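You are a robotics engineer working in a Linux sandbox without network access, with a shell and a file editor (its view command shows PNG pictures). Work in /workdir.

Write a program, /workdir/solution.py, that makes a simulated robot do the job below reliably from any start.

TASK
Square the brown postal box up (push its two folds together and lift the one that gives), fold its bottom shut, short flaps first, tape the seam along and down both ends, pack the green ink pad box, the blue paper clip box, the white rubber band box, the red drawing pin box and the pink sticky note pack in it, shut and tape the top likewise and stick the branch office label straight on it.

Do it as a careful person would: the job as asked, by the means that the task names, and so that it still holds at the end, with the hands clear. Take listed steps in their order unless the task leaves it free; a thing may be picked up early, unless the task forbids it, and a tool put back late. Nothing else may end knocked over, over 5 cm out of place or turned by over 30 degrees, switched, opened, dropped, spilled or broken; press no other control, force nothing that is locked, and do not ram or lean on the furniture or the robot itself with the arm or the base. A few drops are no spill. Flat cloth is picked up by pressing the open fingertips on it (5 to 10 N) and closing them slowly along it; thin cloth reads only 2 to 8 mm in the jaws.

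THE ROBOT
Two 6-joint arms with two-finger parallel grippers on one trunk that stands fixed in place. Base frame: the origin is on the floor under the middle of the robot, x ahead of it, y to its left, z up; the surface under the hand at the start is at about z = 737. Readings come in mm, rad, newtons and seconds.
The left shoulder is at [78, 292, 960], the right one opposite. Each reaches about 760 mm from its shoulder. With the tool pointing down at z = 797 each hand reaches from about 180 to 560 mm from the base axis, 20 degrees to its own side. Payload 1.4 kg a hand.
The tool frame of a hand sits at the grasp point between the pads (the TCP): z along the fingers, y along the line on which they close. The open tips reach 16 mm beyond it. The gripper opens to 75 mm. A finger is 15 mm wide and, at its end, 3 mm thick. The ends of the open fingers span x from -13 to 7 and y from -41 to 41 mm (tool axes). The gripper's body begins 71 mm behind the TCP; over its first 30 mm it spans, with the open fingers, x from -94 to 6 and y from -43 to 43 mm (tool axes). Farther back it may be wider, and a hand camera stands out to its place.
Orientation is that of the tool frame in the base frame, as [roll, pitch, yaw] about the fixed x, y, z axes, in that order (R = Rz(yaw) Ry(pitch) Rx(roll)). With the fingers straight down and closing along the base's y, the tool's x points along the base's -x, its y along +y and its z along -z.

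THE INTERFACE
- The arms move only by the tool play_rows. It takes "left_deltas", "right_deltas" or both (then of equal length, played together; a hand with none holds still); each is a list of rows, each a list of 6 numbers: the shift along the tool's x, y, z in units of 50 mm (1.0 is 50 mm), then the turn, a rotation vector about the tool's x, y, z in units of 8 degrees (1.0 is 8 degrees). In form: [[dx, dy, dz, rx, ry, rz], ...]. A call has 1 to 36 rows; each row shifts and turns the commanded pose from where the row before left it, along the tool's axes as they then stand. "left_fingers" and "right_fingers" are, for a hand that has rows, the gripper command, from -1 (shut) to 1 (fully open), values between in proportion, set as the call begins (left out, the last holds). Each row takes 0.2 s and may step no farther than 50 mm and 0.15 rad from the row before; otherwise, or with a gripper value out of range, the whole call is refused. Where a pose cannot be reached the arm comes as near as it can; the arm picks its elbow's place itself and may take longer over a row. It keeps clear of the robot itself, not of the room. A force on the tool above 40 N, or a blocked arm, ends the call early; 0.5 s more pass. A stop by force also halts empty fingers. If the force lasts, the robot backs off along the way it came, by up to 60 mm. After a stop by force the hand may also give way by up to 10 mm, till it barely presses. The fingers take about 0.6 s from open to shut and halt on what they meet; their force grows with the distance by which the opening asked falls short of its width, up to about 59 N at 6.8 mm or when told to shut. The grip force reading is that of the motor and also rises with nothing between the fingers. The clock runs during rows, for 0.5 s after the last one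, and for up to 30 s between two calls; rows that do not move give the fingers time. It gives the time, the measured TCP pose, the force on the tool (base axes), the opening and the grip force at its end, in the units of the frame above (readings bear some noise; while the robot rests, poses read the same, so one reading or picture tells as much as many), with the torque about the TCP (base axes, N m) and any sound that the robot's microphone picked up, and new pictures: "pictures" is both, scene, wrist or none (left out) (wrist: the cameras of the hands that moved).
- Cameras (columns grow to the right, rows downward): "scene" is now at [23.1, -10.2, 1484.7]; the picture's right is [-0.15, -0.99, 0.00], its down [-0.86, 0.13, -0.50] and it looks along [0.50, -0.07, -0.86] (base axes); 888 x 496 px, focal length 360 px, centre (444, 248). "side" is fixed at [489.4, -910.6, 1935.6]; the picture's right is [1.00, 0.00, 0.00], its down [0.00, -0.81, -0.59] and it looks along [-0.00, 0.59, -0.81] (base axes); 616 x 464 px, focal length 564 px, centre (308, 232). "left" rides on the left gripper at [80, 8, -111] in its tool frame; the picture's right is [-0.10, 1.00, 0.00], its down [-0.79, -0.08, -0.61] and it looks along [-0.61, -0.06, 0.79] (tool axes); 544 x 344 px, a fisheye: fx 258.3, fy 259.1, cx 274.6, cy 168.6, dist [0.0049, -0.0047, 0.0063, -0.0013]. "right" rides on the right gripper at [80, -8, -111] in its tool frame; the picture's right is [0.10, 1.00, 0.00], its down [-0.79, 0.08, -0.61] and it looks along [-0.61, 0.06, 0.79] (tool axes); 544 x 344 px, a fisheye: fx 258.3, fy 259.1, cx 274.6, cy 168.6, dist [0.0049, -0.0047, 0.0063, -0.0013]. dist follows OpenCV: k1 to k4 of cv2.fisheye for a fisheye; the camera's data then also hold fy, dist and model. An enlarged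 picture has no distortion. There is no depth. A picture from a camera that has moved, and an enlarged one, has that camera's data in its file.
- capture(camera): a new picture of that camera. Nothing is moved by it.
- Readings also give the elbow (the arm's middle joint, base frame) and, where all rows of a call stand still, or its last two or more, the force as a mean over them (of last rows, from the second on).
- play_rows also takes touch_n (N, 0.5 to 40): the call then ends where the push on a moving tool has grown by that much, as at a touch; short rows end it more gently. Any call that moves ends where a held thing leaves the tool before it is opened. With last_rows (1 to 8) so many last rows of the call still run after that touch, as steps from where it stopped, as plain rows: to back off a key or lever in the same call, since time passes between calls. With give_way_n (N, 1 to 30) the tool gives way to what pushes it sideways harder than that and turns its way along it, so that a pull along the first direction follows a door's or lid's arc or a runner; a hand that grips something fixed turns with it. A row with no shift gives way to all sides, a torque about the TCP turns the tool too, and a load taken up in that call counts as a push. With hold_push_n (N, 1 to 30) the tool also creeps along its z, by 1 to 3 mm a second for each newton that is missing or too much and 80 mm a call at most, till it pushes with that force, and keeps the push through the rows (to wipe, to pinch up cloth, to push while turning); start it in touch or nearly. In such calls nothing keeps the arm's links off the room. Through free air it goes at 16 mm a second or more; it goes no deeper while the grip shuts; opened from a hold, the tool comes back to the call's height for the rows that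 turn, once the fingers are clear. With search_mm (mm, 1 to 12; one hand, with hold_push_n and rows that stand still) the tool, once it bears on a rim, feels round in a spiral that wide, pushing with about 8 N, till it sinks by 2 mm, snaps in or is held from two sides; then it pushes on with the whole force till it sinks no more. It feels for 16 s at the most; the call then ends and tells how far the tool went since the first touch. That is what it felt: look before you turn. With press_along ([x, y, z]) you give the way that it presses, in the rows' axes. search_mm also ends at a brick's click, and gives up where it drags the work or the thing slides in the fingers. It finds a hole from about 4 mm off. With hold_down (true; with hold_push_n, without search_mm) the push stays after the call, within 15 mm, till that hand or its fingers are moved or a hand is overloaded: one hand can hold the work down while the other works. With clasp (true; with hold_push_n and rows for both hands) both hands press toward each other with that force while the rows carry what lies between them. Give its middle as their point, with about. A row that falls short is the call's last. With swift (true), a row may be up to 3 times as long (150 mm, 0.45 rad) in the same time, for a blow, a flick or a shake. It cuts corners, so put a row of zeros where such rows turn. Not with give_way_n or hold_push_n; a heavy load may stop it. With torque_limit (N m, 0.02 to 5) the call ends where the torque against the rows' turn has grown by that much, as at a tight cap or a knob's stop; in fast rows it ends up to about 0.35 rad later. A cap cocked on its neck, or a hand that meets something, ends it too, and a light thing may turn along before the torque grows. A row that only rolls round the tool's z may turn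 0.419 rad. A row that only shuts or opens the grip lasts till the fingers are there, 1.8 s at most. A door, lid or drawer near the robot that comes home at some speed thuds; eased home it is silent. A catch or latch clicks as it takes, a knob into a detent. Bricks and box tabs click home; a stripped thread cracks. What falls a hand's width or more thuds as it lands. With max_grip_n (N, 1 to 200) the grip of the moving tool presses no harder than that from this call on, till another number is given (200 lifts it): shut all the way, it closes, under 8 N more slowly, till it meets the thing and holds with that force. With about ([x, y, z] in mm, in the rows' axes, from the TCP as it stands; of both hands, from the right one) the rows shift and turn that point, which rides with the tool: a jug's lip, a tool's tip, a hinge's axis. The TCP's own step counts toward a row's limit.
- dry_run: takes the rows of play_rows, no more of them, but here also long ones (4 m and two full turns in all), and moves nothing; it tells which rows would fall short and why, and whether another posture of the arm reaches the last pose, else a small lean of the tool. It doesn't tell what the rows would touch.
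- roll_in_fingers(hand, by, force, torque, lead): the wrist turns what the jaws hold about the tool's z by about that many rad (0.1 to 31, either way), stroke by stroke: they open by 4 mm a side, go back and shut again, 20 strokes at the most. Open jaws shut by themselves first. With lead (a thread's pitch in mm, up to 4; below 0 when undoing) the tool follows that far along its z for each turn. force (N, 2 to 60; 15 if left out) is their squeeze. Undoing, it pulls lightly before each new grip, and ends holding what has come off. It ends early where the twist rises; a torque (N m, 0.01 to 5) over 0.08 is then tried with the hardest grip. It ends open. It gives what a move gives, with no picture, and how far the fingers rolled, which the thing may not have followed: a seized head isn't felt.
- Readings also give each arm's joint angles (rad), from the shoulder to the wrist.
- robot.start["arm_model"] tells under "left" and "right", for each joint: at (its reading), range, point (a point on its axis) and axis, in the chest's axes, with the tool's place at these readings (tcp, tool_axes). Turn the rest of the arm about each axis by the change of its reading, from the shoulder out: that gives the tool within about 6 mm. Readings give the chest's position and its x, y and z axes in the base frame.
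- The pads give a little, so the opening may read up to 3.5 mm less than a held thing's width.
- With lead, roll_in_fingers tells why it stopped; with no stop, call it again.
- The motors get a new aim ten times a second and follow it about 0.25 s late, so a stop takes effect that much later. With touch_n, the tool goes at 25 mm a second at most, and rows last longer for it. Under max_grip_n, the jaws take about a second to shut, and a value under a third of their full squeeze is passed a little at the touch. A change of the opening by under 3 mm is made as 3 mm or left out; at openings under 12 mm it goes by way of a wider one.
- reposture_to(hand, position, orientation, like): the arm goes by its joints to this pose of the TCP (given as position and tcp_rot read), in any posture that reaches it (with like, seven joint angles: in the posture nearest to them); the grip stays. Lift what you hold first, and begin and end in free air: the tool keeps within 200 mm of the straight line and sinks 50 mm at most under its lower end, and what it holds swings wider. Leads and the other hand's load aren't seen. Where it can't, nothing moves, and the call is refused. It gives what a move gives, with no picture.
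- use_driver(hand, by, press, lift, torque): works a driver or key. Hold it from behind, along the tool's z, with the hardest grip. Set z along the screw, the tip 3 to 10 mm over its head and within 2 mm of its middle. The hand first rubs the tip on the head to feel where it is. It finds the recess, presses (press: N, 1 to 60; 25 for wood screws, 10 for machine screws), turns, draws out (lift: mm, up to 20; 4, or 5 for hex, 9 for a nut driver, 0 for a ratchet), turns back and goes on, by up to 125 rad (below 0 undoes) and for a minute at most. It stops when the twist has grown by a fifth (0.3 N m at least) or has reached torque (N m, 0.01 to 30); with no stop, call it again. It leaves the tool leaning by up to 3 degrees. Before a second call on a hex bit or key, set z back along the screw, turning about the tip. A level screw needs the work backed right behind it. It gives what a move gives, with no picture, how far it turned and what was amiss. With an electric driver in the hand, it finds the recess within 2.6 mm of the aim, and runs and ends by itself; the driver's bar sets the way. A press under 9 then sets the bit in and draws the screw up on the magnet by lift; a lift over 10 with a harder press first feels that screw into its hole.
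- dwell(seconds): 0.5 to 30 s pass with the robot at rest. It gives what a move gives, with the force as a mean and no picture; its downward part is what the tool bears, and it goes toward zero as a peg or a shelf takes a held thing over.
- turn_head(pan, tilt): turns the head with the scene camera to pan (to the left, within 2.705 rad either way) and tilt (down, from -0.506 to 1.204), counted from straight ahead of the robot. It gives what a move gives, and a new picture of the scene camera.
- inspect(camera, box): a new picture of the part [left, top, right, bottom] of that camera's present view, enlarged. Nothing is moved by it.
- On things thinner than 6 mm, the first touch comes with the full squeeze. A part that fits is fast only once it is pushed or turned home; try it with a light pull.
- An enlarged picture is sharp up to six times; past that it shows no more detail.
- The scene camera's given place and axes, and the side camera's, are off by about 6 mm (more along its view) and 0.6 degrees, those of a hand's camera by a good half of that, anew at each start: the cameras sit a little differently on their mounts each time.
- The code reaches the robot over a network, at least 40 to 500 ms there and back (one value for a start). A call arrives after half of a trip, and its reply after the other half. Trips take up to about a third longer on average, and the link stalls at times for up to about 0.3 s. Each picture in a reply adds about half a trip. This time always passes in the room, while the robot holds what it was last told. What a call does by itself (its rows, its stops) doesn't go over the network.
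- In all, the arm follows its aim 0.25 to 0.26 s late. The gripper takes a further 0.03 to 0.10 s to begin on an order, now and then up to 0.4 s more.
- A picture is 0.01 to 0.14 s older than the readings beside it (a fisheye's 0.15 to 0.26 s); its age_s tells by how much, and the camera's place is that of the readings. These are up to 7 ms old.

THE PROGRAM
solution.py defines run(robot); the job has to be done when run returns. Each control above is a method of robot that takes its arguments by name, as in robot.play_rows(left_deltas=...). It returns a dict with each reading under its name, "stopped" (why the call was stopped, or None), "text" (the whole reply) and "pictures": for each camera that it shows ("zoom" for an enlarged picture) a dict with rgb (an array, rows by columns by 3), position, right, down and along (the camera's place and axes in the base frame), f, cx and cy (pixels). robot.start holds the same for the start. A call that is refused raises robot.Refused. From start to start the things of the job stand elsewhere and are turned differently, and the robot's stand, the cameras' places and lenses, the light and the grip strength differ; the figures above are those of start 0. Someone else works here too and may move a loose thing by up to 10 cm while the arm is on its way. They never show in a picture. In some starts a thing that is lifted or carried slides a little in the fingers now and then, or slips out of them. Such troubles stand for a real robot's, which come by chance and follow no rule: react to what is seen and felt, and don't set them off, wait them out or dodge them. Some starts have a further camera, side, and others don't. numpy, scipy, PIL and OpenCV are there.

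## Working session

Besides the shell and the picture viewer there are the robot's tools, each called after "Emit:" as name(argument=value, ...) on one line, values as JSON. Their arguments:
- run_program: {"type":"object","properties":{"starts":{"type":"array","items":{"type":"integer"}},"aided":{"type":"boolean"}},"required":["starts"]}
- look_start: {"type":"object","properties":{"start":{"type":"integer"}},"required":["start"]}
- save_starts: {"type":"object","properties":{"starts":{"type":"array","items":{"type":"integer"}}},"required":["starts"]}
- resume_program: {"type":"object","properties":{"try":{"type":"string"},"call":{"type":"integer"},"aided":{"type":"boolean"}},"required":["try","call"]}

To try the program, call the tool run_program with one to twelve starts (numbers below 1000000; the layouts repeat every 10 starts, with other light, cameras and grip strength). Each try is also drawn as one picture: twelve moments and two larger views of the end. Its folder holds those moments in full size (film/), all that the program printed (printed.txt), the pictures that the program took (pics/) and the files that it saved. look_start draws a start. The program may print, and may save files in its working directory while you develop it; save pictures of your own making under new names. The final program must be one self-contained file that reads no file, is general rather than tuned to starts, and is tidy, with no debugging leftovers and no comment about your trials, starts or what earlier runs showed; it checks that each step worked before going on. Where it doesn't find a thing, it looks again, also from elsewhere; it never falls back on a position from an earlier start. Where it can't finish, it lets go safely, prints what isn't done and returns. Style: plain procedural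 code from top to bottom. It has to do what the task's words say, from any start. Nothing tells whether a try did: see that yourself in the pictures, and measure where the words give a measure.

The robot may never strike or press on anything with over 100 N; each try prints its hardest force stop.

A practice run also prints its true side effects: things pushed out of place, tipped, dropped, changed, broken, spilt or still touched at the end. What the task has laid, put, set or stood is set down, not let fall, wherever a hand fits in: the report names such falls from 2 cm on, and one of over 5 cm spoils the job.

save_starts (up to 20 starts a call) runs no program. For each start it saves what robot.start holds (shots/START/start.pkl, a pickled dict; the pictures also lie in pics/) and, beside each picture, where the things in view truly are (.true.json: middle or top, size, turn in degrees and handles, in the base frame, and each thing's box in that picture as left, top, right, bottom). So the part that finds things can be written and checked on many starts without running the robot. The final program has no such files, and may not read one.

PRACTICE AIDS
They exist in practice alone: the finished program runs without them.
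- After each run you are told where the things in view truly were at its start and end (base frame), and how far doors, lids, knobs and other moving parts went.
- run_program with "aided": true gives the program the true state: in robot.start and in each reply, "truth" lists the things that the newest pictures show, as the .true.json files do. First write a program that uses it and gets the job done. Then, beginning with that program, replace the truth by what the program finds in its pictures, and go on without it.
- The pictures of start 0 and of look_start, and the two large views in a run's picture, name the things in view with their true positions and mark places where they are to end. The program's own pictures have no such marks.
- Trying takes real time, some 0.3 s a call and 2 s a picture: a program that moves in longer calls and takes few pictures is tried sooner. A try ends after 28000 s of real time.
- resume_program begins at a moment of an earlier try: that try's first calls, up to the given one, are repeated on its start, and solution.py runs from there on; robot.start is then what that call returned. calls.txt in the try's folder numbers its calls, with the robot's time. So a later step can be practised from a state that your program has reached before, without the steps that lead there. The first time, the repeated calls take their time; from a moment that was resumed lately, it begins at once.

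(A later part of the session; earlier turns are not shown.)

```bash
cd /workdir && sed -n '/^== 11 /,/^== 17 /p' runs/155_start221/out.txt | cut -c1-170; cat src/75_pack.py
```

```text
== 11 pack_next call 302 t 881.9
   find pink  [429.1 387.2 753.1   3.2] m 0.83 q 0.36
   stays [ 0.4 -0.7  3.   1.1] q 0.32
   gap 38.6
   down [-11.   0.  27.] [-5.   1.1  0.4] [ 0.5 -0.5 -2.6]
319 in [ 6.3 -2.1  0.4] yaw-0.0 w=89 bb=90 fb=90 lb=89 | l[-5  1  0]F[ 1  0 -3] 
   box [487 190  19  90   1   0   0   0] moved [-4 -1  0] q 0.23  323    true [ 6.2 -2.3  0.4] yaw+0.1 w=89 bb=90 fb=90 lb=89
== 12 pack_next call 322 t 928.8
   find white [522.8 392.1 754.9   3.2] m 0.81 q 0.41
   stays [-1.3  1.2  2.9  1.3] q 0.37
   gap 46.4
   down [-2.  0. 25.] [-4.2 -1.8  1.2] [ 0.9 -0.1 -2.2]
338 in [ 6.9 -2.9  0.4] yaw-0.2 w=89 bb=90 fb=90 lb=89 rb=89 | l[-4 -2  1]F[ 1  0 -2] 
   box [488 190  19  90   0   0  -1   0] moved [1 0 0] q 0.21  342    true [ 5.9 -2.4  0.4] yaw+0.0 w=89 bb=90 fb=90 lb=89 rb=89
== 13 pack_next call 341 t 973.4
   find blue  [337.5 469.6 758.9   3.7] m 0.72 q 0.39
   stays [ 1.2  1.6 -2.3  0.2] q 0.48
   gap 20.9
   down [ 4.  0. 21.] [ 5.  -3.3  2. ] [-1.2  0.6 -1.8]
358 in [ 6.2 -3.6  2.7] yaw-0.1 w=89 bb=90 fb=90 lb=89 | l[ 5 -3  2]F[-1  1 -2] 
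Trouble with packing thing 3 of 5: the blue paper clip box did not go into the box.
358   in pack_next put_in
359 trouble [ 6.2 -3.6  2.7] yaw-0.1 w=89 bb=90 fb=90 lb=89 | l[ 5 -3  2]F[-1  1 -2] 
   box [490 188  17  90   1  -1  -1   0] moved [ 3 -2 -1] q 0.24  363    true [ 7.1 -2.1  0.4] yaw-0.2 w=89 bb=90 lb=89
== 14 pack_next call 362 t 1025.7
   find red d [339.  381.3 757.6   4.9] m 0.64 q 0.20
   stays [ 2.  -0.2 -0.8 -1. ] q 0.41
   gap 42.6
   down [16.  0. 23.] [-7.7  7.1 16.7] [ 1.8 -0.2 -6.3]
379 in [ 11.5 -14.7   0.3] yaw-1.9 w=89 bb=90 fb=90 lb=89 | l[-8  7 17]F[ 2  0 -6] 
   box [499 178  16  90   0   0  -1  -1] moved [  9 -11  -2] q 0.23  383    true [ 6.5 -1.7  0.4] yaw-0.3 w=89 bb=90 fb=90 lb=89
== 15 pack_next call 382 t 1070.8
   find green [449.  477.8 758.7   4.6] m 0.69 q 0.40
   stays [-1.3  0.4 -2.  -1.2] q 0.46
   gap 50.5
   down [ 5.  0. 21.] [-4.9 -0.8  1.2] [ 0.6 -0.1 -1.7]
399 in [ 6.5 -1.8  0.4] yaw-0.3 w=89 bb=90 fb=90 lb=89 | l[-5 -1  1]F[ 1  0 -2] 
   box [499 177  16  90   1   0   0  -2] moved [0 0 0] q 0.21  403    true [ 6.6 -1.3  0.4] yaw-0.3 w=89 bb=90 fb=90 lb=89
== 16 crease_top call 402 t 1118.9
  goods gr[ 23 -54  48] wh[ 31 -55  22] re[27 23 20] pi[-36 -67  23]
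   box [499 177  16  90   1   0   0  -2] moved [0 0 0] q 0.21  405    true [ 7.  -1.1  0.4] yaw-0.3 w=89 bb=90 lb=89
409 raised [-49.3 -69.6   0.4] yaw-7.2 w=89 bb=90 lb=89 | l[-4  1 -2]F[0 0 0] 
   box [464  96   9  90   1   0   0  -2] moved [-3  4  2] q 0.22  413    true [ 6.2 -0.1  0.4] yaw-0.2 w=89 bb=90 lb=89 rb=89
   box [464  96   9  90   1   0   0  -2] moved [0 0 0] q 0.21  415    true [6.  0.3 0.4] yaw-0.2 w=89 rb=89
422 push [ 5.6 -0.7  0.4] yaw-0.5 w=89 bb=90 rb=89 rt=76 | l[-3 -2 -4]F[-1  2  3] r[ 2 12 21]F[  1   2 -10] 
   box [463  95   8  91   0   0  42  -2] moved [-1 -1 -1] q 0.28  427    true [ 7.1 -0.1  0.4] yaw+0.2 w=89 bb=90 rb=89 rt=40
== 17 crease_short_flap call 426 t 1181.2
# ---------------------------------------------------------------- packing
# The hand is nearly as long as the box, so its slant settles where along the box it sets a thing down.

FLOOR, PACKED_END = 7.5, -99
Slot = namedtuple("Slot", "slants across right_end bottom")


def size_of(good):
    _, _, length, width, _, height = good.blocks[0]
    return length, width, height


def packing_order():
    """The goods and their slots: two at the box's right end, the two nearest in its middle, and the last on top."""
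    by_distance = sorted(GOODS, key=lambda good: norm(S.place[good.name][:3] - SHOULDER["left"]))
    first, second, last = sorted(by_distance[2:], key=size_of)
    slanting = (35, 41)
    ends = [(first, Slot(slanting, -33, PACKED_END, FLOOR)), (second, Slot(slanting, 33, PACKED_END, FLOOR))]
    middles = [(good, Slot(range(0, int((80 - size_of(other)[0]) / 1.7), 3), slot.across, PACKED_END + size_of(other)[0] + 9, FLOOR))
               for good, (other, slot) in zip(by_distance[1::-1], ends)]
    return ends + middles + [(last, Slot(slanting, 26, PACKED_END, FLOOR + size_of(second)[2]))]


def plan_packing(box, good, slot):
    """The way down into a slot; the choice is the grip that goes with it."""
    length, width, height = size_of(good)
    touching = [other.name for other in GOODS] + ["box", "board", "table"]

    def plan(slant):
        along = max(-6 - 1.7 * slant, -62)
        grip = Aim(vec(min(slot.right_end - along, -13) + length / 2, 0, max(21, height - 5)), pointing(0, 90 - slant), NIL, NIL, width + 20)
        way = [Aim(vec(slot.across * share, along, z), turn(Y, -slot.across / 4) @ pointing(-90, 90 - lean), NIL, NIL, 0) for share, z, lean
               in ((0.5, 215, max(slant, 25)), (0.7, 110, max(slant, 6)), (0.8, 75, slant), (1, slot.bottom + grip.p[2], slant))]
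        pick, put = rate({"left": [aim_on(S.place[good.name], grip)]}, touching), rate(paths_on(box.place, {"left": way}), touching, grip)
        return put._replace(ease=min(put.ease + 3, pick.ease + 9, room_beside(box_solid(box), pick.paths)))
    return easiest(map(plan, slot.slants))


def plan_all_packing(box):
    return Plan(min(plan_packing(box, good, slot).ease for good, slot in S.packing), {})


def holds(good):
    """Whether the left fingers have a good, by any pair of its faces."""
    return min(abs(gap("left") + 1 - size) for size in sorted(size_of(good))[:2]) < 4.5


def put_in(good, slot):
    bring_box(azimuth(S.home), plan_all_packing, enough=0)
    _, paths, grip = plan_packing(S.box, good, slot)
    aim = reach_for(good, "left", grip, 65 * Z)
    move({"left": [over(aim, 30), aim]}, mm=15)
    settle("left")
    fingers("left", 0, rows=5, max_grip_n=22)
    print("   gap", gap("left"))  # DEV
    if not holds(good):
        move({"left": [aim, over(aim)]})
        raise Failed(f"the fingers missed the {good.name}")
    S.arm["left"].load = Load(good, grip, 0.6, -grip.p @ grip.R, np.array([np.r_[(15 * Z - grip.p) @ grip.R, 30]]))
    del S.solids[good.name]
    move({"left": [over(S.arm["left"].aim, 70)]}, mm=15, rest=0)
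    travel(starts(paths))
    move(part(paths, 1, 3), mm=12)
    settle("left")
    goal = paths["left"][-1]
    move({"left": [over(goal, 4), pushing(goal, -1.5 * Z)]}, mm=7)
    short, loose = feel("left").p - goal.p, gap("left") + 9
    print("   down", grip.p, short, feel("left").force)  # DEV
    trace("in")  # DEV
    if norm(short[:2]) > 25 or slot.bottom + short[2] + size_of(good)[2] > 84 or not holds(good):
        raise Failed(f"the {good.name} did not go into the box")
    S.arm["left"].load, S.place[good.name] = None, np.r_[goal.p[:2], S.table, 0]
    goal = over(goal, max(0, short[2] - 3))
    move({"left": [opened(goal, loose)]}, rest=2, max_grip_n=200)
    move({"left": [opened(aim, loose) for aim in [over(goal, 22)] + paths["left"][-2::-1]]}, mm=14, rest=0)


def look_for_fallen(good):
    """Find a good that has left the fingers, on whichever face it has come to lie. Returns it in that shape and its place, if it shows."""
    length, width, height = sorted(size_of(good), reverse=True)
    shapes = [packet(good.name, good.tint, *size) for size in ((length, width, height), (length, height, width), (width, height, length))]
    near, found = S.place[good.name][:3], (good, None)
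    for attempt in range(3):
        views = look_at({"left": near + 40 * Z}, 290, attempt) + [close_up("scene", near, 240)]
        guess = tinted_place(good, views, near, 130 + 60 * attempt)[1]
        if guess is not None:
            views += look_at({"left": guess[:3] + 40 * Z}, 250, 1 + attempt % 2)
            match, guess = tinted_place(good, views, guess[:3] + 18 * Z, 40)
        if guess is not None:
            fits = [(fit_thing(shape, views, guess, vec(25, 25, 23, 90), 5000), shape) for shape in shapes]
            (place, _, quality), shape = max(fits, key=lambda pair: pair[0].support)
            print("   fallen", size_of(shape), place, "m %.2f" % match, *["%.0f q %.2f" % pair[0][1:] for pair in fits])  # DEV
            if quality > 0.075 / match:
                return shape, place
            if match > 0.35:
                found = shape, place
    return found


def packed():
    """Whether the next good is in the box. If it has left the fingers near the rim or beside the box, it is looked for."""
    def depth():
        return -distance(box_solid(S.box), np.r_[S.place[good.name][:2], S.table + 70])
    good, slot = S.packing[0]
    look_at_box(8 * FLAPS, hands=("left",))
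    if good.name not in S.solids and depth() < 25:
        good, place = look_for_fallen(good)
        if place is None:
            return depth() > -100  # so near to the box, only its walls can hide it
        S.packing[0] = good, slot
        note(good, place)
    return depth() > 0


def pack_next():
    name = S.packing[0][0].name
    if not packed():
        put_in(*S.packing[0])
    if not packed():
        raise Failed(f"the {name} lies beside the box")
    S.solids.pop(name, None)
    del S.packing[0]
```

```bash
cd /workdir && cat src/55_things.py
```

```text
# ---------------------------------------------------------------- finding the things

def block(x, y, length, width, bottom, top):
    """The top and the sides of an upright block."""
    lid = vec(x, y, top) + np.array([(-1, -1, 0), (1, -1, 0), (1, 1, 0), (-1, 1, 0)]) * vec(length, width, 0) / 2
    drop = (top - bottom) * Z
    return [lid] + [np.array([a, b, b - drop, a - drop]) for a, b in zip(lid, np.roll(lid, 1, 0)) if top > bottom]


def circle(centre, radius):
    return centre + 1.02 * radius * level(np.arange(0, 360, 30))


def rim(line):
    """A closed line, as thin faces."""
    after = np.roll(line, 1, -2)
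    return np.stack([line, after, after + 0.01, line + 0.01], -2)


def ring(centre, radius):
    return list(rim(circle(centre, radius)))


# A thing in its own frame: its tint, the patches that have this tint, its faces and the blocks that it fills.
# A tint is log(red / green) and log(blue / green) less those of the table's wood.
Thing = namedtuple("Thing", "name tint patches faces blocks")
RED, WHITE = (0.72, 0.24), (-0.18, 0.28)


def packet(name, tint, length, width, height):
    faces = block(0, 0, length, width, 0, height)
    return Thing(name, tint, faces[:1], faces, [(0, 0, length, width, 0, height)])


GREEN_BOX = packet("green ink pad box", (-0.8, -0.08), 84, 52, 22)
BLUE_BOX = packet("blue paper clip box", (-0.52, 0.76), 72, 46, 26)
WHITE_BOX = packet("white rubber band box", WHITE, 70, 48, 30)
RED_BOX = packet("red drawing pin box", RED, 60, 44, 28)
PINK_PACK = packet("pink sticky note pack", (0.27, 0.46), 52, 40, 32)
GOODS = (GREEN_BOX, BLUE_BOX, WHITE_BOX, RED_BOX, PINK_PACK)
BOARD_HEIGHT = 8
HUB, HANDLE = vec(36.5, 8.5, 54), (-93.5, -17.7, 120, 20, 12, 46)
GUN = Thing("tape gun", RED, [circle(HUB, 36), block(*HANDLE)[0]], block(*HANDLE) + ring(HUB, 36) + ring(HUB, 54),
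            [HANDLE, *[(36.5, 8.5, *size, 0, 56) for size in ((106, 50), (86, 86), (50, 106))], (115, -35, 76, 54, 0, 56)])
LABEL_HEIGHT, FEEDER = 75, (26, 0, 118, 120, 0, 76)
STICKY_END = (-52, 0, 60, 126, 50, 92)  # with a wide berth, since it clings to whatever grazes it
LABEL_FACES = block(0, 0, 114, 76, LABEL_HEIGHT, LABEL_HEIGHT)
LABEL = Thing("branch office label", WHITE, LABEL_FACES, LABEL_FACES, [FEEDER, STICKY_END])


def is_good(thing):
    return any(thing.name == good.name for good in GOODS)


RIGID, WALLS, FLAPS = np.zeros(5), vec(1, 0, 0, 0, 0), vec(0, 1, 1, 1, 1)
SPRUNG_BACK = np.r_[[np.inf] * 5, 58, 58, 96, 96]  # no flap stays folded any farther by itself


def carton(lying, lower_flaps, taped=False):
    """The postal box's shape, long side along y. Its values: the walls' angle, then the near, far, right and left upper flaps'."""
    def faces(values):
        shear, near, far, right, left = values.T[..., None]
        slant = 150 * (sin(shear) * X - cos(shear) * Y)
        first = 110 * Y - (75 * X + 0 * slant if lying else slant / 2)
        corners = [first, first - 220 * Y, first - 220 * Y + slant, first + slant]
        quads = []
        for a, b, rim, upper_flap in zip(corners, corners[1:] + corners[:1], (45.5, 41.5) * 2, (near, right, far, left)):
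            run = unit(b - a)
            inward = np.cross(Z, run)
            a, b = a - 2.5 * inward, b - 2.5 * inward
            quads.append((a - rim * Z, b - rim * Z, b + rim * Z, a + rim * Z))
            for up, angle in ((Z, upper_flap), (-Z, lower_flaps)):
                flap = 76 * (cos(angle) * up + sin(angle) * inward)
                hinge = a + rim * up + 2.5 * run, b + rim * up - 2.5 * run
                quads.append((*hinge, hinge[1] + flap, hinge[0] + flap))
        if taped:
            quads.append([corner + 0 * slant for corner in block(0, 0, 48, 226, 47.3, 47.3)[0]])
        quads = np.array(quads).transpose(2, 0, 1, 3)
        return quads @ turn(Y, 90) + 78.5 * Z if lying else quads + (47.3 if lower_flaps else 121.5) * Z
    return faces


def spot_on(place, point):
    """A point of a thing's own frame in the base frame; a place is x, y, z and yaw."""
    return place[:3] + point @ turn(Z, place[3]).T


def aim_on(place, aim):
    """An aim of a thing's own frame in the base frame."""
    c, s = cos(place[3]), sin(place[3])
    R = np.array([(c, -s, 0), (s, c, 0), (0, 0, 1)])
    return Aim(place[:3] + R @ aim.p, R @ aim.R, R @ aim.force, aim.at, aim.gap)


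def paths_on(place, paths):
    return {hand: [aim_on(place, aim) for aim in aims] for hand, aims in paths.items()}


def solids_of(blocks, place):
    return [Solid(spot_on(place, vec(x, y, (bottom + top) / 2)), turn(Z, place[3]), vec(length, width, top - bottom) / 2)
            for x, y, length, width, bottom, top in blocks]


def note(thing, place):
    S.place[thing.name], S.solids[thing.name] = place, solids_of(thing.blocks, place)


def extent(box):
    """The least and the greatest corner of the postal box, in its own frame."""
    corners = carton(box.lying, box.lower_flaps)(box.angles[None]).reshape(-1, 3)
    return corners.min(0), corners.max(0)


def shut(box):
    """Whether the long upper flaps stay down, which they do only when taped."""
    return min(box.angles[1:3]) > 70


def box_solid(box):
    low, high = extent(box)
    return solids_of([(*(low + high)[:2] / 2, *(high - low)[:2], low[2], high[2])], box.place)[0]


def note_box(**changes):
    """Record the postal box's place, stance or angles, and the room that it now takes."""
    vars(S.box).update(changes)
    S.solids["box"] = [box_solid(S.box)]


def behind_box(view, points):
    """Which points the postal box hides, if its place is known."""
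    if "box" not in S.solids:
        return np.zeros(points.shape[:-1], bool)
    return hidden(view, points, placed(carton(S.box.lying, S.box.lower_flaps)(S.box.angles[None]), S.box.place[None])[0])


def tints(view):
    """Each pixel's tint and, third, its brightness, all against the wood and card in the picture."""
    tone = cv2.transform(np.log(cv2.blur(view.rgb, (3, 3)) + np.float32(10)), np.array([(1, -1, 0), (0, -1, 1), [1 / 3] * 3]))
    wood = (abs(tone[..., 0] - 0.2) < 0.13) & (abs(tone[..., 1] + 0.33) < 0.18)
    return tone - (np.median(tone[wood], 0) if wood.any() else np.float32([0.19, -0.32, 4.85]))


def likeness(view, tint):
    """How much each pixel looks like a tint, from 0 to 1."""
    tone = tints(view)
    if tint == WHITE:
        return np.exp(-(norm(tone[..., :2] - tint) / 0.13) ** 2) * np.clip(3 * tone[..., 2] + 0.7, 0, 1)
    strength = np.clip(tone[..., :2] @ tint / dot(vec(*tint), tint), 0.65, 1.4)
    return np.exp(-(norm(tone[..., :2] - strength[..., None] * tint) / 0.16) ** 2)


def best_views(views, point, count):
    """The views that show most of what is round a point, and largest."""
    def worth(view):
        pixels = project(view, circle(point, 35)[None])
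        shown = sample(np.float32(~arm_mask(view)), pixels) * ~behind_box(view, circle(point, 35))
        return shown.mean() ** 3 * cv2.contourArea(np.float32(pixels[0])) ** 0.5
    chosen = sorted(views, key=worth)[-count:]
    return [view for view in chosen if worth(view) >= 0.15 * worth(chosen[-1])]


def tinted_place(thing, views, near, reach):
    """How well a thing's tint fills its outline within reach of a point on its ground, and where; None if it does so nowhere."""
    cell = max(2, reach // 170)
    steps = np.arange(-reach - 170, reach + 170, cell)
    grid = near + steps[:, None, None] * Y + steps[:, None] * X
    raised = grid + np.mean([patch[0, 2] for patch in thing.patches]) * Z
    votes = seen = 0
    for view in views:
        shown = ~arm_mask(view)
        laid = sample(np.float32(np.dstack([likeness(view, thing.tint) * shown, shown])), project(view, raised))
        steepness = unit(view.p - raised)[..., 2] ** 2 * ~behind_box(view, raised)
        votes, seen = votes + laid[..., 0] * steepness, seen + laid[..., 1] * steepness
    votes = np.float32(votes / (seen + 0.05))
    best, guess = 0.25, None
    for yaw in range(-180, 180, 6) if thing is GUN else range(-90, 90, 6):
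        inside = np.zeros((170 // cell * 2 + 1,) * 2, np.float32)
        for patch in thing.patches:
            cv2.fillConvexPoly(inside, np.int32((patch @ turn(Z, -yaw))[:, :2] / cell + len(inside) / 2), 1)
        around = cv2.dilate(inside, np.ones((12 // cell * 2 + 1,) * 2)) - inside
        match = cv2.filter2D(votes, -1, inside / inside.sum() - around / around.sum()) * (norm(grid - near) <= reach)
        if match.max() > best:
            best, guess = match.max(), np.r_[grid.reshape(-1, 3)[match.argmax()], yaw]
    return best, guess


def fit_thing(thing, views, guess, leeway, tries):
    return fit(views, lambda values: np.array([thing.faces]), guess, leeway, tries)


def find(thing, views, near, reach, rise=3):
    """The place of a thing within reach of a point on its ground, or None if the pictures do not show it."""
    best, guess = tinted_place(thing, views, near, reach)
    if guess is None:
        return None
    chosen = best_views(views, spot_on(guess, thing.patches[0].mean(0)), 5)
    guesses = [guess] + [guess + (0, 0, 0, 90)] * is_good(thing)  # its colour hardly tells which way a squat good lies
    fits = [fit_thing(thing, chosen, guess, vec(5 + rise, 5 + rise, rise, 7), 300) for guess in guesses]
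    place, _, quality = max(fits, key=lambda result: result.support)
    if thing is LABEL:  # which end overhangs is told by how it lay before
        before = S.place.get(LABEL.name, np.zeros(4))[3]
        place[3] = before + wrap(place[3] - before, 180)
    print("   find", thing.name[:5], place, "m %.2f q %.2f" % (best, quality)) if rise < 10 or best < .45 or quality < .25 else None  # DEV
    lenience = 0.04 * max(0, S.setbacks - 2) * is_good(thing)  # one that has fallen may lie aslant
    return place if quality > max(0.12, 0.075 / best) - lenience else None


def look_at(points, reach, attempt=0, swings=None):
    """Pictures of a point for each hand in points, swung outward round it by one of its swings; further attempts give others."""
    aims = {hand: [S.arm[hand].aim if S.arm[hand].load else resting(hand)] for hand in HANDS if hand not in points}

    def plan(hand, dip, swing, roll, back):
        heading = azimuth(points[hand] - SHOULDER[hand]) + (0, 25, -25)[attempt % 3] + SIDE[hand] * swing
        return rate({**aims, hand: [looking_at(points[hand], reach + back + 40 * attempt, heading, dip, heading + 180 + SIDE[hand] * roll)]})
    for hand in points:
        choices = by_preference((66, 58, 50, 42, 34, 26), (swings or {}).get(hand, (0, -15, 15, -30, 30)), (0, -30, 30), (0, 40, 80))
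        aims = feasible(easiest((plan(hand, *choice) for choice in choices), enough=15)).paths
    return look_from({hand: aims[hand][0] for hand in points})


def look_for(thing, hand):
    """Find a thing anew near where it was last seen, from several sides if need be."""
    last = S.place[thing.name]
    for attempt in range(3):
        views = look_at({hand: last[:3] + 40 * Z}, 290, attempt) + [close_up("scene", last[:3], 240)]
        place = find(thing, views, last[:3], 130 + 60 * attempt)
        if place is not None and norm(place - last) > 20:  # it may have left the board, so its height is taken anew
            views += look_at({hand: place[:3] + 40 * Z}, 250, 1 + attempt % 2)
            place = find(thing, views, np.r_[place[:2], S.table + BOARD_HEIGHT / 2 * is_good(thing)], 30, rise=6)
        if place is not None:
            return note(thing, place)
    raise Failed(f"the {thing.name} was not found")


def fit_box(views, leeway, reach=110, spin=30):
    """Fit the postal box to the pictures, as it is noted or in another stance that it may have taken; leeway is that of its angles."""
    fits = [(fit(views, carton(box.lying, box.lower_flaps, shut(box)), np.r_[box.place[:2], S.table, box.place[3], box.angles],
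                 np.r_[reach, reach, 3, spin, leeway], int(reach * spin * 2), SPRUNG_BACK), box) for box in (S.box, *S.stances)]
    (values, _, quality), box = max(fits, key=lambda pair: pair[0].support)
    print("   box", values[[0, 1, 3, 4, 5, 6, 7, 8]].round().astype(int), "moved", (values[:4] - S.box.place)[[0, 1, 3]].round().astype(int), "q %.2f" % quality, "OTHER" * (box is not S.box), end=" ")  # DEV
    if quality > 0.13:
        note_box(place=vec(*values[:2], S.table, values[3]), angles=values[4:], lying=box.lying, lower_flaps=box.lower_flaps)
        S.stances = []
    return quality > 0.13


def look_at_box(leeway=RIGID, hands=HANDS):
    """Find the postal box anew, from several sides if need be, unless it has only just been seen."""
    if S.box_seen is S.reply:
        return
    for attempt in range(3):
        middle = S.solids["box"][0].centre
        views = look_at({hand: middle for hand in hands}, 380, (attempt + S.setbacks // 2) % 3)
        reach = 110 + (30 + 15 * S.setbacks) * attempt
        if fit_box(views + [close_up("scene", middle, 130 + reach)], leeway, reach, 30 + 20 * attempt):
            S.box_seen = S.reply
            return
    raise Failed("the postal box was not found as it should stand")


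def card_solid(points):
    """The leaning instruction card, from the spots that stand high over the table."""
    points = points[(points[:, 2] > S.table + 90) & (points[:, 0] > 450)]
    if len(points) < 20:
        return S.solids["card"]
    trios = np.random.default_rng(0).choice(points, (300, 3))
    normals = unit(np.cross(trios[:, 1] - trios[:, 0], trios[:, 2] - trios[:, 0]) + 1e-6)
    on_plane = abs(dot(points - trios[:, :1], normals[:, None])) < 6
    points = points[on_plane[on_plane.sum(1).argmax()]]
    R = axes(np.linalg.svd(points - points.mean(0))[2][2], Z)
    low, high = (points @ R).min(0) - vec(130, 30, 3), (points @ R).max(0) + vec(30, 30, 3)
    face = Solid(R @ (low + high) / 2, R, (high - low) / 2)
    back = R[:, 2] * np.sign(R[0, 2])
    return [face._replace(centre=face.centre + 60 * back, half=face.half + 60 * Z)]


def survey():
    """Look round with both hands, on further attempts from a little elsewhere; calibrate, and find everything on the table."""
    views = []
    for angles in SURVEY:
        poses = {hand: posture(hand, angles + S.random.uniform(-4, 4, 6) * min(S.setbacks, 1)) for hand in HANDS}
        views += look_from({hand: Aim(pose.p, pose.R, at=NIL) for hand, pose in poses.items()})
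        if angles[1] < 0:  # with the arms drawn back, the scene camera sees most
            views += [close_up("scene", WORK_AREA + side * Y, 300) for side in (-250, 250)]
    S.views = views  # DEV
    take_stock(views, calibrate(views))


def take_stock(views, points):
    """Find the table, the things of the job and what stands round them in the survey's pictures."""
    low = points[abs(points[:, 2] - WORK_AREA[2] - 10) < 60, 2]
    ground = np.r_[WORK_AREA[:2], np.percentile(low, 7) - BOARD_HEIGHT]
    for thing in (GREEN_BOX, BLUE_BOX, PINK_PACK, RED_BOX, WHITE_BOX, GUN, LABEL):
        known = [S.place[good.name][:3] for good in GOODS if good.name in S.place]
        near, reach = (np.mean(known, 0), 220) if known and is_good(thing) else (ground + BOARD_HEIGHT * Z * is_good(thing), 680)
        place = find(thing, views, near, reach, rise=12)
        if place is None:
            raise Failed(f"the {thing.name} was not found")
        note(thing, place)
    S.table = np.median([S.place[good.name][2] - BOARD_HEIGHT for good in GOODS] + 2 * [S.place[GUN.name][2], S.place[LABEL.name][2]])
    S.solids["card"] = card_solid(points)
    board = note_board()
    S.box = SimpleNamespace(place=vec(*(0.6 * board + 0.4 * S.place[GUN.name])[:3], 0), lying=True, lower_flaps=0, angles=2 * WALLS)
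    if not fit_box(best_views(views, S.box.place[:3] - 75 * Y, 5), RIGID, 200, 45):
        raise Failed("the flat postal box was not found")
    note_homes()


def note_board():
    """Note the board, in whose middle the goods stand, and the room's wall, which may be not far beyond it. Returns the board's place."""
    yaw = np.median([S.place[good.name][3] for good in GOODS])
    corners = np.vstack([spot_on(S.place[good.name], good.faces[0]) for good in GOODS]) @ turn(Z, yaw)
    board = np.r_[(turn(Z, yaw) @ (corners.min(0) + corners.max(0)) / 2)[:2], S.table, yaw]
    S.solids["board"] = solids_of([(0, 0, 270, 180, -50, BOARD_HEIGHT)], board)
    S.solids["wall"] = solids_of([(0, 400, 2000, 400, -500, 1000)], board)
    return board


def note_homes():
    S.home = np.r_[spot_on(S.box.place, -75 * Y), S.box.place[3]]
    S.gun_home, S.gun_rest, S.gun_taken = S.place[GUN.name], S.place[GUN.name], False
    # What lies on the table shows how far it reaches at least.
    feet = [spot_on(S.box.place, carton(True, 0)(S.box.angles[None]).reshape(-1, 3))]
    feet += [spot_on(S.place[thing.name], np.vstack(thing.faces)) for thing in GOODS + (GUN, LABEL)]
    feet += [card.centre + side * card.R[:, 1] for card in S.solids["card"] for side in (-120, 120)]
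    S.table_top = cv2.convexHull(np.float32(np.vstack(feet)[:, :2]))
```

```bash
cd /workdir && grep -h "^   gap" runs/1[0-9][0-9]_*/out.txt | awk '{print $2}' | sort -n | awk '{printf "%.0f\n",$1}' | uniq -c | tr '\n' ';'; echo; sed -n '/^def reach_for/,/^def take_gun/p' src/70_tape.py; grep -n "def reach_for\|def put_back" src/*.py
```

```text
      2 0;      1 21;      1 27;      1 34;     73 39;      2 42;     70 43;      2 45;    108 46;     35 47;     39 50;     35 51;
def reach_for(thing, hand, grip, back):
    """Take a hand to where its way to a grip on a thing begins, and see that the thing has stayed where it was."""
    planned = S.place[thing.name]
    for _ in range(2):
        expected = bring_in_reach(thing, hand, grip)
        if norm(expected - planned) > 20:
            raise Failed(f"the {thing.name} has been moved")
        views = look_from({hand: aim_on(expected, shifted(grip, back))})
        place, _, quality = fit_thing(thing, views, expected, vec(20, 20, 3, 10), 600)
        print("   stays", place - expected, "q %.2f" % quality)  # DEV
        if quality > 0.22 and norm(place - expected) < 7:
            note(thing, expected + 0.7 * (place - expected))
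            break
    return aim_on(S.place[thing.name], grip)


def take_gun(grip):
src/70_tape.py:121:def reach_for(thing, hand, grip, back):
src/70_tape.py:165:def put_back(hand):
```

```bash
cd /workdir && cat src/70_tape.py
```

```text
# ---------------------------------------------------------------- taping

ROLLER = vec(141.5, -50.5, 29)
GUN_BALLS = np.array([(x, -17.7, 29, 20) for x in (-140, -110, -80, -45)] + [(122, -38, 29, 28)]
                     + [(36.5 + x, 8.5 + y, 29, 30) for x in (-20, 20) for y in (-20, 20)])
# The gun lies with its handle toward the robot and can only be taken with the camera over the handle.
# The wrist reaches round both ends of the box only with the camera toward the roller, so the gun is turned first.
WORKING_GRIP = Aim(vec(-52, -17.7, 26), pointing(0, 88, 180), NIL, NIL, 60)
# The steeper a plain grip is, the farther back and up it has to be for the fingers' broad backs to clear the roll.
PLAIN_GRIPS = [shifted(WORKING_GRIP, vec(-back, 0, up))._replace(R=pointing(0, dip))
               for dip, back, up in ((75, 5, 3), (60, 0, 0), (90, 8, 11), (102, 22, 11))]
ROLL_TOP = ring(HUB, 54) + ring(HUB, 37)
GUN_RIMS = (ROLL_TOP + ring(HUB - 49 * Z, 54) + ring(ROLLER - 24 * Z, 12) + ring(ROLLER + 24 * Z, 12)
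            + [np.array([(20, -43, 5), (141, -62, 5), (141, -62, 53), (20, -43, 53)])])


def gun_load(grip, seat=np.zeros(4)):
    centre, *balls = (np.vstack([vec(8, -5, 29), GUN_BALLS[:, :3]]) - grip.p) @ grip.R @ turn(Y, -seat[3]) + seat[:3]
    return Load(GUN, grip, 4.3, centre, np.c_[balls, GUN_BALLS[:, 3]])


def rolling(along, height, lean, force=NIL):
    """The gun's roller over the seam, from the middle of the box's top; the handle leans forward."""
    gun = axes(-X, -cos(lean) * Z - sin(lean) * Y)
    return Aim(vec(0, along, height), gun @ WORKING_GRIP.R, force, (ROLLER - WORKING_GRIP.p) @ WORKING_GRIP.R, 0)


ON_END, ON_TOP, TAB = 6.5 * Y, Y - 7 * Z, 57
# The stroke in two halves of three legs each; the soft wrist gets round the corners only without pressing.
FIRST_HALF = [[rolling(-149, 15, 8), rolling(-146, -TAB, 0), rolling(-126, -TAB, 0), rolling(-125.5, -TAB, 0, ON_END), rolling(-125.5, -4, 5, ON_END)],
              [rolling(-126, -2, 5), rolling(-124, 16, 8), rolling(-114, 24, 10), rolling(-96, 20, 10)],
              [rolling(-93, 12, 10), rolling(-91, 12, 10, ON_TOP), rolling(10, 12, 5, ON_TOP)]]
SECOND_HALF = [[rolling(10, 12, 5, ON_TOP), rolling(100, 12, 30, ON_TOP * Z)],
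               [rolling(103, 16, 40), rolling(124, 12, 52), rolling(129, -10, 55), rolling(125.5, -12, 55, -ON_END), rolling(125.5, -TAB, 55, -ON_END)],
               [rolling(130, -TAB, 30, -ON_END), rolling(135, -TAB, 30), rolling(180, 25 - TAB, 25)]]


def plan_taping(box):
    """The gun's stroke; the left hand first holds both flaps shut, then steadies the box from beside the seam."""
    top = box.place + vec(0, 0, middle(box) + 47.3, 0)

    def plan(stroke, rise, holds):
        alone = rate(paths_on(top, {"right": stroke}), ("box", "table", GUN.name), load=gun_load(WORKING_GRIP))
        if alone.ease < -4:
            return alone
        ways = ({"left": [hold] * len(stroke) + [over(hold, rise)] * 2, "right": stroke + stroke[::len(stroke) - 1]} for hold in holds)
        return easiest(rate(paths_on(top, way), ("box", "table", GUN.name), load=gun_load(WORKING_GRIP)) for way in ways)

    first = plan(sum(FIRST_HALF, []), 70, (Aim(vec(0, 78, 4), pointing(heading, dip), -21 * Z, TIP, 75)
                                           for heading, dip in by_preference((-95, -110, -80), (45, 35, 55))))
    second = plan(sum(SECOND_HALF, []), 40, (Aim(vec(60, along, 4), pointing(heading, dip), -18 * Z, TIP, 0)
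                                             for along, heading, dip in by_preference((20, -20), (-150, -130, -170, -115), (35, 45, 25))))
    return Plan(min(first.ease, second.ease), {}, (starts(first.paths), starts(second.paths)))


def gun_room(place, *grips):
    """The room that the gun has at a place, and the hand in these grips on it."""
    balls = spot_on(place, GUN_BALLS[:, :3])
    room = min(room_round(balls, (GUN.name,), GUN_BALLS[:, 3] + 6), within_table(balls[3:]) + 30, 10)
    return min([room] + [plan_gun_grip(grip, place).ease if room > -4 else room - 20 for grip in grips])


def turned_place():
    """A place near its own at which the gun lies turned for the working grip, out of the box's way."""
    home, grip = S.gun_home, S.arm["right"].load.grip

    def plan(x, y, spin):
        place = home + vec(0, 0, 0, spin)
        place[:3] += spot_on(home, grip.p + vec(x, y, 0)) - spot_on(place, grip.p)
        apart = norm(spot_on(place, GUN_BALLS[:, :3]) - S.home[:3]).min()
        return Plan(gun_room(place, grip, WORKING_GRIP) + apart / 40 - 5, {}, place)
    choices = itertools.product(range(-100, 161, 20), range(-140, 41, 20), range(0, 141, 10))
    return feasible(easiest(itertools.starmap(plan, choices), np.inf)).choice


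def free_place(near):
    """A place for the gun in the hand, as near to this one as the other things now allow."""
    places = [near + vec(x, y, 0, spin) for x, y, spin in by_preference(*[(0, 12, -12, 26, -26)] * 2, (0, 10, -10, 20, -20))]
    return easiest((Plan(gun_room(place, S.arm["right"].load.grip), {}, place) for place in places), enough=-3).choice


def check_feeder():
    """The label's feeder stands next to the gun; see whether it has been moved."""
    last = S.place[LABEL.name]
    place = find(LABEL, [S.view["right"], close_up("scene", last[:3], 240)], last[:3], 130)
    if place is not None:
        note(LABEL, place)


def fetch(thing, hand):
    """Draw a thing toward a hand's shoulder, with slanting jaws shut lightly on it."""
    place, (x, y, _, width, bottom, _) = S.place[thing.name], thing.blocks[0]

    def plan(heading, dip, roll, swing):
        here = aim_on(place, Aim(vec(x, y, bottom + 12), turn(X, roll) @ pointing(heading, dip), NIL, TIP, width + 23))
        pull = 80 * level(azimuth(SHOULDER[hand] - here.p) + swing)
        there, body = shifted(here, pull), spot_on(place, np.vstack(thing.faces)) + pull
        way = [over(here), here] + [opened(here, 0)] * 6 + [opened(there, 0)] + [there] * 3 + [over(there)]
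        room = min(room_round(body, (thing.name, "board")), within_table([there.p]) + 30)
        return Plan(min(rate({hand: way}, (thing.name, "board", "table")).ease, max(room, -3)), {hand: way}, pull)
    rolls = (0, 20, -20, 38, -38) if thing is GUN else (0, 10, -10)
    _, paths, pull = feasible(easiest(itertools.starmap(plan, by_preference((0, 180), (58, 70), rolls, (0, 35, -35)))))
    travel(starts(paths))
    move(part(paths, 1), mm=10, max_grip_n=10)
    note(thing, place + np.r_[pull, 0])


def bring_in_reach(thing, hand, grip):
    """Find a thing, and fetch it if it has come to lie too far off for a grip; returns its place."""
    for _ in range(4):
        look_for(thing, hand)
        aim = aim_on(S.place[thing.name], grip)
        if joints_for(hand, [aim])[1][0] > -6:
            return S.place[thing.name]
        if thing is LABEL or norm((aim.p - SHOULDER[hand])[:2]) < 400:
            break
        fetch(thing, hand)
    raise Failed(f"the {thing.name} lies out of this grip's reach")


def reach_for(thing, hand, grip, back):
    """Take a hand to where its way to a grip on a thing begins, and see that the thing has stayed where it was."""
    planned = S.place[thing.name]
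    for _ in range(2):
        expected = bring_in_reach(thing, hand, grip)
        if norm(expected - planned) > 20:
            raise Failed(f"the {thing.name} has been moved")
        views = look_from({hand: aim_on(expected, shifted(grip, back))})
        place, _, quality = fit_thing(thing, views, expected, vec(20, 20, 3, 10), 600)
        print("   stays", place - expected, "q %.2f" % quality)  # DEV
        if quality > 0.22 and norm(place - expected) < 7:
            note(thing, expected + 0.7 * (place - expected))
            break
    return aim_on(S.place[thing.name], grip)


def take_gun(grip):
    aim = reach_for(GUN, "right", grip, 70 * Z)
    check_feeder()
    if not S.gun_taken:  # if it has been shifted meanwhile, it goes back near both of its places
        shift = S.place[GUN.name] - S.gun_home
        S.gun_home, S.gun_taken = S.place[GUN.name] - shift * 25 / max(norm(shift[:2]), 50), True
    move({"right": [over(aim, 30), aim]}, mm=15)
    settle("right")
    fingers("right", 0, max_grip_n=200)
    print("   gun gap", gap("right"))  # DEV
    if not 16 < gap("right") < 27:
        move({"right": [aim, over(aim)]})
        raise Failed("the fingers missed the tape gun's handle")
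    S.arm["right"].load = gun_load(grip)
    del S.solids[GUN.name]


def set_down(hand, place):
    """Lower what a hand holds on to a place just below, and leave it there."""
    thing, grip = S.arm[hand].load[:2]
    aim = opened(aim_on(place, grip), 0)
    move({hand: [over(aim, 12), aim]}, mm=8)
    S.arm[hand].load = None
    note(thing, place)
    move({hand: [aim, opened(aim, grip.gap)]}, rest=2)
    move({hand: [over(opened(aim, grip.gap))]})


def put_back(hand):
    thing, grip = S.arm[hand].load[:2]
    if grip is WORKING_GRIP:
        look_at_gun()
    place = free_place(S.gun_rest) if thing is GUN else S.place[thing.name]
    droop = max(0, -(S.arm[hand].load.balls[:, :3] @ grip.R[2]).min())
    travel({hand: over(opened(aim_on(place, grip), 0), 70 + droop)}, pace=0.7)
    set_down(hand, place)


def plan_gun_grip(grip, *places):
    aims = [aim_on(place, grip) for place in places]
    plan = rate({"right": aims + [over(aim) for aim in aims]}, (GUN.name, "table"), grip, NOTHING)
    return plan._replace(ease=min(plan.ease, room_beside(S.solids["robot"][0], plan.paths) - 22))


def turn_gun(near):
    """Lift the gun a little, or over what is in the way, and lay it down at a place near by."""
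    S.gun_rest, start, place, grip = near, S.place[GUN.name], free_place(near), S.arm["right"].load.grip
    if abs(place[3] - start[3]) > 160 or min(gun_room(start + (place - start) * share, grip) for share in (0.25, 0.5, 0.75)) < -4:
        move({"right": [over(S.arm["right"].aim, 90)]}, mm=12)
        return put_back("right")
    move({"right": [over(S.arm["right"].aim, 15)]}, mm=8)
    move({"right": [over(opened(aim_on(place, grip), 0), 15)]}, mm=12, deg=5)
    set_down("right", place)


def put_gun_home():
    take_gun(easiest((plan_gun_grip(grip, S.place[GUN.name], S.gun_home) for grip in PLAIN_GRIPS + [WORKING_GRIP]), enough=2).choice)
    turn_gun(S.gun_home)
    look_for(GUN, "right")
    miss = S.place[GUN.name] - S.gun_home
    if norm(miss[:2]) > 45 or abs(wrap(miss[3])) > 26:
        raise Failed("the tape gun is not back in its place")


TAPE_TINT = vec(0.17, -0.3, 0)


def bare_stretches():
    """Look along the seam and down both ends; returns how many of these three stretches are seen to lack tape."""
    top = S.box.place + vec(0, 0, middle(S.box) + 47.3, 0)
    views = look_at({hand: spot_on(top, -80 * SIDE[hand] * Y) for hand in HANDS}, 330, swings={"right": (65, 50, 30, 0)})
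    stretches = [(Z, np.arange(-100, 101, 10)[:, None] * Y)] + [(end, 114 * end - np.arange(8, 30, 3)[:, None] * Z) for end in (Y, -Y)]
    bare = 0
    for normal, line in stretches:
        shares = []
        for view in views:
            points = spot_on(top, line[:, None] + vec(0, -45, 45)[:, None] * X)
            pixels = project(view, points)
            facing = unit(view.p - points[:, 0]) @ turn(Z, top[3]) @ normal
            seen = (sample(np.float32(~arm_mask(view)), pixels) > 0.9).all(1) & (facing > 0.25)
            colour = sample(tints(view), pixels) @ TAPE_TINT / dot(TAPE_TINT, TAPE_TINT)
            if seen.mean() > 0.5:
                shares.append((colour[:, 0] - colour[:, 1:].mean(1) > 0.4)[seen].mean())
                print("   tape", normal.astype(int), "%.1f %.1f" % (shares[-1], np.median(colour[:, 0] - colour[:, 1:].mean(1))), end="")  # DEV
        bare += max(shares, default=1) < 0.8
    return bare


def seat_in_jaws(views, shape, leeway, least):
    """How what the right hand holds has slid and pivoted. Its shape is given in the tool's frame and may have further values."""
    tool = feel("right", NIL)

    def held(seats):
        return tool.p + (shape(seats[:, 4:]) @ turn(Y, -seats[:, 3:4])[:, None] + seats[:, None, None, :3]) @ tool.R.T
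    values, _, quality = fit(views, held, np.zeros(4 + len(leeway)), np.r_[np.zeros(4), leeway], 3000)
    print("   seat", values[4:], "q %.2f" % quality)  # DEV
    return values[4:8] * (quality > least)


def reseated(aim, seat, most=20):
    """The aim that takes a held thing to the same place although it has slid and pivoted; the hand turns by most at the most."""
    return aim._replace(R=aim.R @ turn(Y, -np.clip(seat[3], -most, most)), at=turn(Y, seat[3]) @ aim.at + seat[:3])


def gun_seat(views, rims):
    """Note how the gun sits in the working grip, from pictures of these rims."""
    seat = seat_in_jaws(views, lambda _: (np.array(rims) - WORKING_GRIP.p) @ WORKING_GRIP.R, vec(15, 6, 6, 35), 0.08)
    S.arm["right"].load = gun_load(WORKING_GRIP, seat)
    return seat


def look_at_gun():
    fingers("right", 0, pictures="wrist")
    return gun_seat([view_of(S.reply["pictures"]["right"], "right")], ROLL_TOP)


def check_seat(seat):
    if abs(seat[3]) > 15:
        raise Failed("the tape gun has turned in the jaws")


def line_up(along_seam):
    """The gun may have pivoted in the jaws and the box sways under the left hand; see both, and bend the stroke to them."""
    expected = S.box.place + vec(0, 0, middle(S.box) - 47.3, 0)
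    scene = close_up("scene", spot_on(expected, vec(0, -70, 130)), 170)
    place = fit([scene], carton(False, 90), np.r_[expected, 90 * (WALLS + FLAPS)], np.r_[12, 12, 1, 4, RIGID], 600).values[:4]
    print("   line up", (place - expected), end="")  # DEV
    seat = gun_seat([along_seam, scene], GUN_RIMS)
    check_seat(seat)
    seat[:2] -= np.clip(seat[:2], -5, 5)  # this much may be the camera's own error
    top = place + vec(0, 0, 2 * 47.3, 0)
    return [[[aim_on(top, reseated(aim, seat, 6)) for aim in leg] for leg in half] for half in (FIRST_HALF, SECOND_HALF)]


def roll_along(leg, hold, leeway=26):
    """Lead the roller through these aims against the left hand's hold; returns what was heard."""
    S.heard = ""
    move({"right": leg, "left": resisting(hold, leg, 0.55)}, mm=7, deg=4)
    print("   leg", ((feel("right").p - leg[-1].p) @ turn(Z, S.box.place[3])).round(), S.heard.replace("rip", "r").replace(", ", ""), end="")  # DEV
    if astray("right") > leeway:
        raise Failed("the tape gun's roller has left its way")
    return S.heard


def lay_strip(first, second):
    """Roll one strip up the right end, along the seam and down the left end. Tells whether it was heard to stick all the way."""
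    hold, brace = first["left"], second["left"]
    _, along_seam = look_from({"right": first["right"], "left": over(hold, 70)}, pace=0.7)
    midway = level(S.box.place[3]) * 38 * (sin(S.box.angles[1]) - sin(S.box.angles[2]))  # between the flaps' edges
    move({"left": [shifted(hold, midway + rise * Z) for rise in (60, 0 if shut(S.box) else 30)] + [hold]}, mm=8)
    (climb, corner, along), second_half = line_up(along_seam)
    trace("held")  # DEV
    sounds = [roll_along(climb, hold), roll_along(corner, hold, 35)]
    if (corner[-1].p - feel("right").p) @ level(S.box.place[3] + 90) > 14:  # the tape's pull has kept the roller below the edge
        sounds.append(roll_along([over(corner[-2], 10), over(corner[-1], 8)], hold))
    sounds.append(roll_along(along, hold))
    trace("half")  # DEV
    move({"left": [over(hold, 0), over(hold, 40)]})
    travel({"left": over(brace, 30)}, rest=0)
    move({"left": [over(brace, 0), brace]}, mm=10)
    sounds += [roll_along(leg, brace) for leg in second_half]
    trace("taped")  # DEV
    move({"left": [over(brace, 0), over(brace, 40)]})
    first_end, *seam, second_end, _ = sounds
    return first_end.endswith("rip") and "snap" not in "".join(seam) and second_end.startswith("rip")


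def use_gun():
    """Take the gun, lay a strip and put the gun down again."""
    if GUN.name not in S.solids:
        look_for(GUN, "right")
    if plan_gun_grip(WORKING_GRIP, S.place[GUN.name]).ease < -2:
        take_gun(easiest((plan_gun_grip(grip, S.place[GUN.name]) for grip in PLAIN_GRIPS), enough=2).choice)
        turn_gun(turned_place())
    look_at_box(vec(0, 8, 8, 0, 0))
    bring_box(azimuth(S.home) + 55, plan_taping, enough=-1)
    halves = feasible(plan_taping(S.box)).choice
    take_gun(WORKING_GRIP)
    move({"right": [over(S.arm["right"].aim, 90)]}, mm=15)
    check_seat(look_at_gun())
    S.stances = [moved(S.box, S.box.place, angles=90 * (WALLS + FLAPS))]
    S.strip_laid = lay_strip(*halves)
    if S.strip_laid:
        S.solids["box"] = [box_solid(S.stances[0])]
    travel({"left": resting("left")})
    put_back("right")


def tape_seam():
    if not S.strip_laid:
        use_gun()
    look_at_box(vec(0, 6, 6, 0, 0))
    sound, S.strip_laid = S.strip_laid and shut(S.box) and not bare_stretches(), False
    if not sound:
        raise Failed("the tape does not hold the seam from end to end")
    note_box(angles=90 * (WALLS + FLAPS))
```

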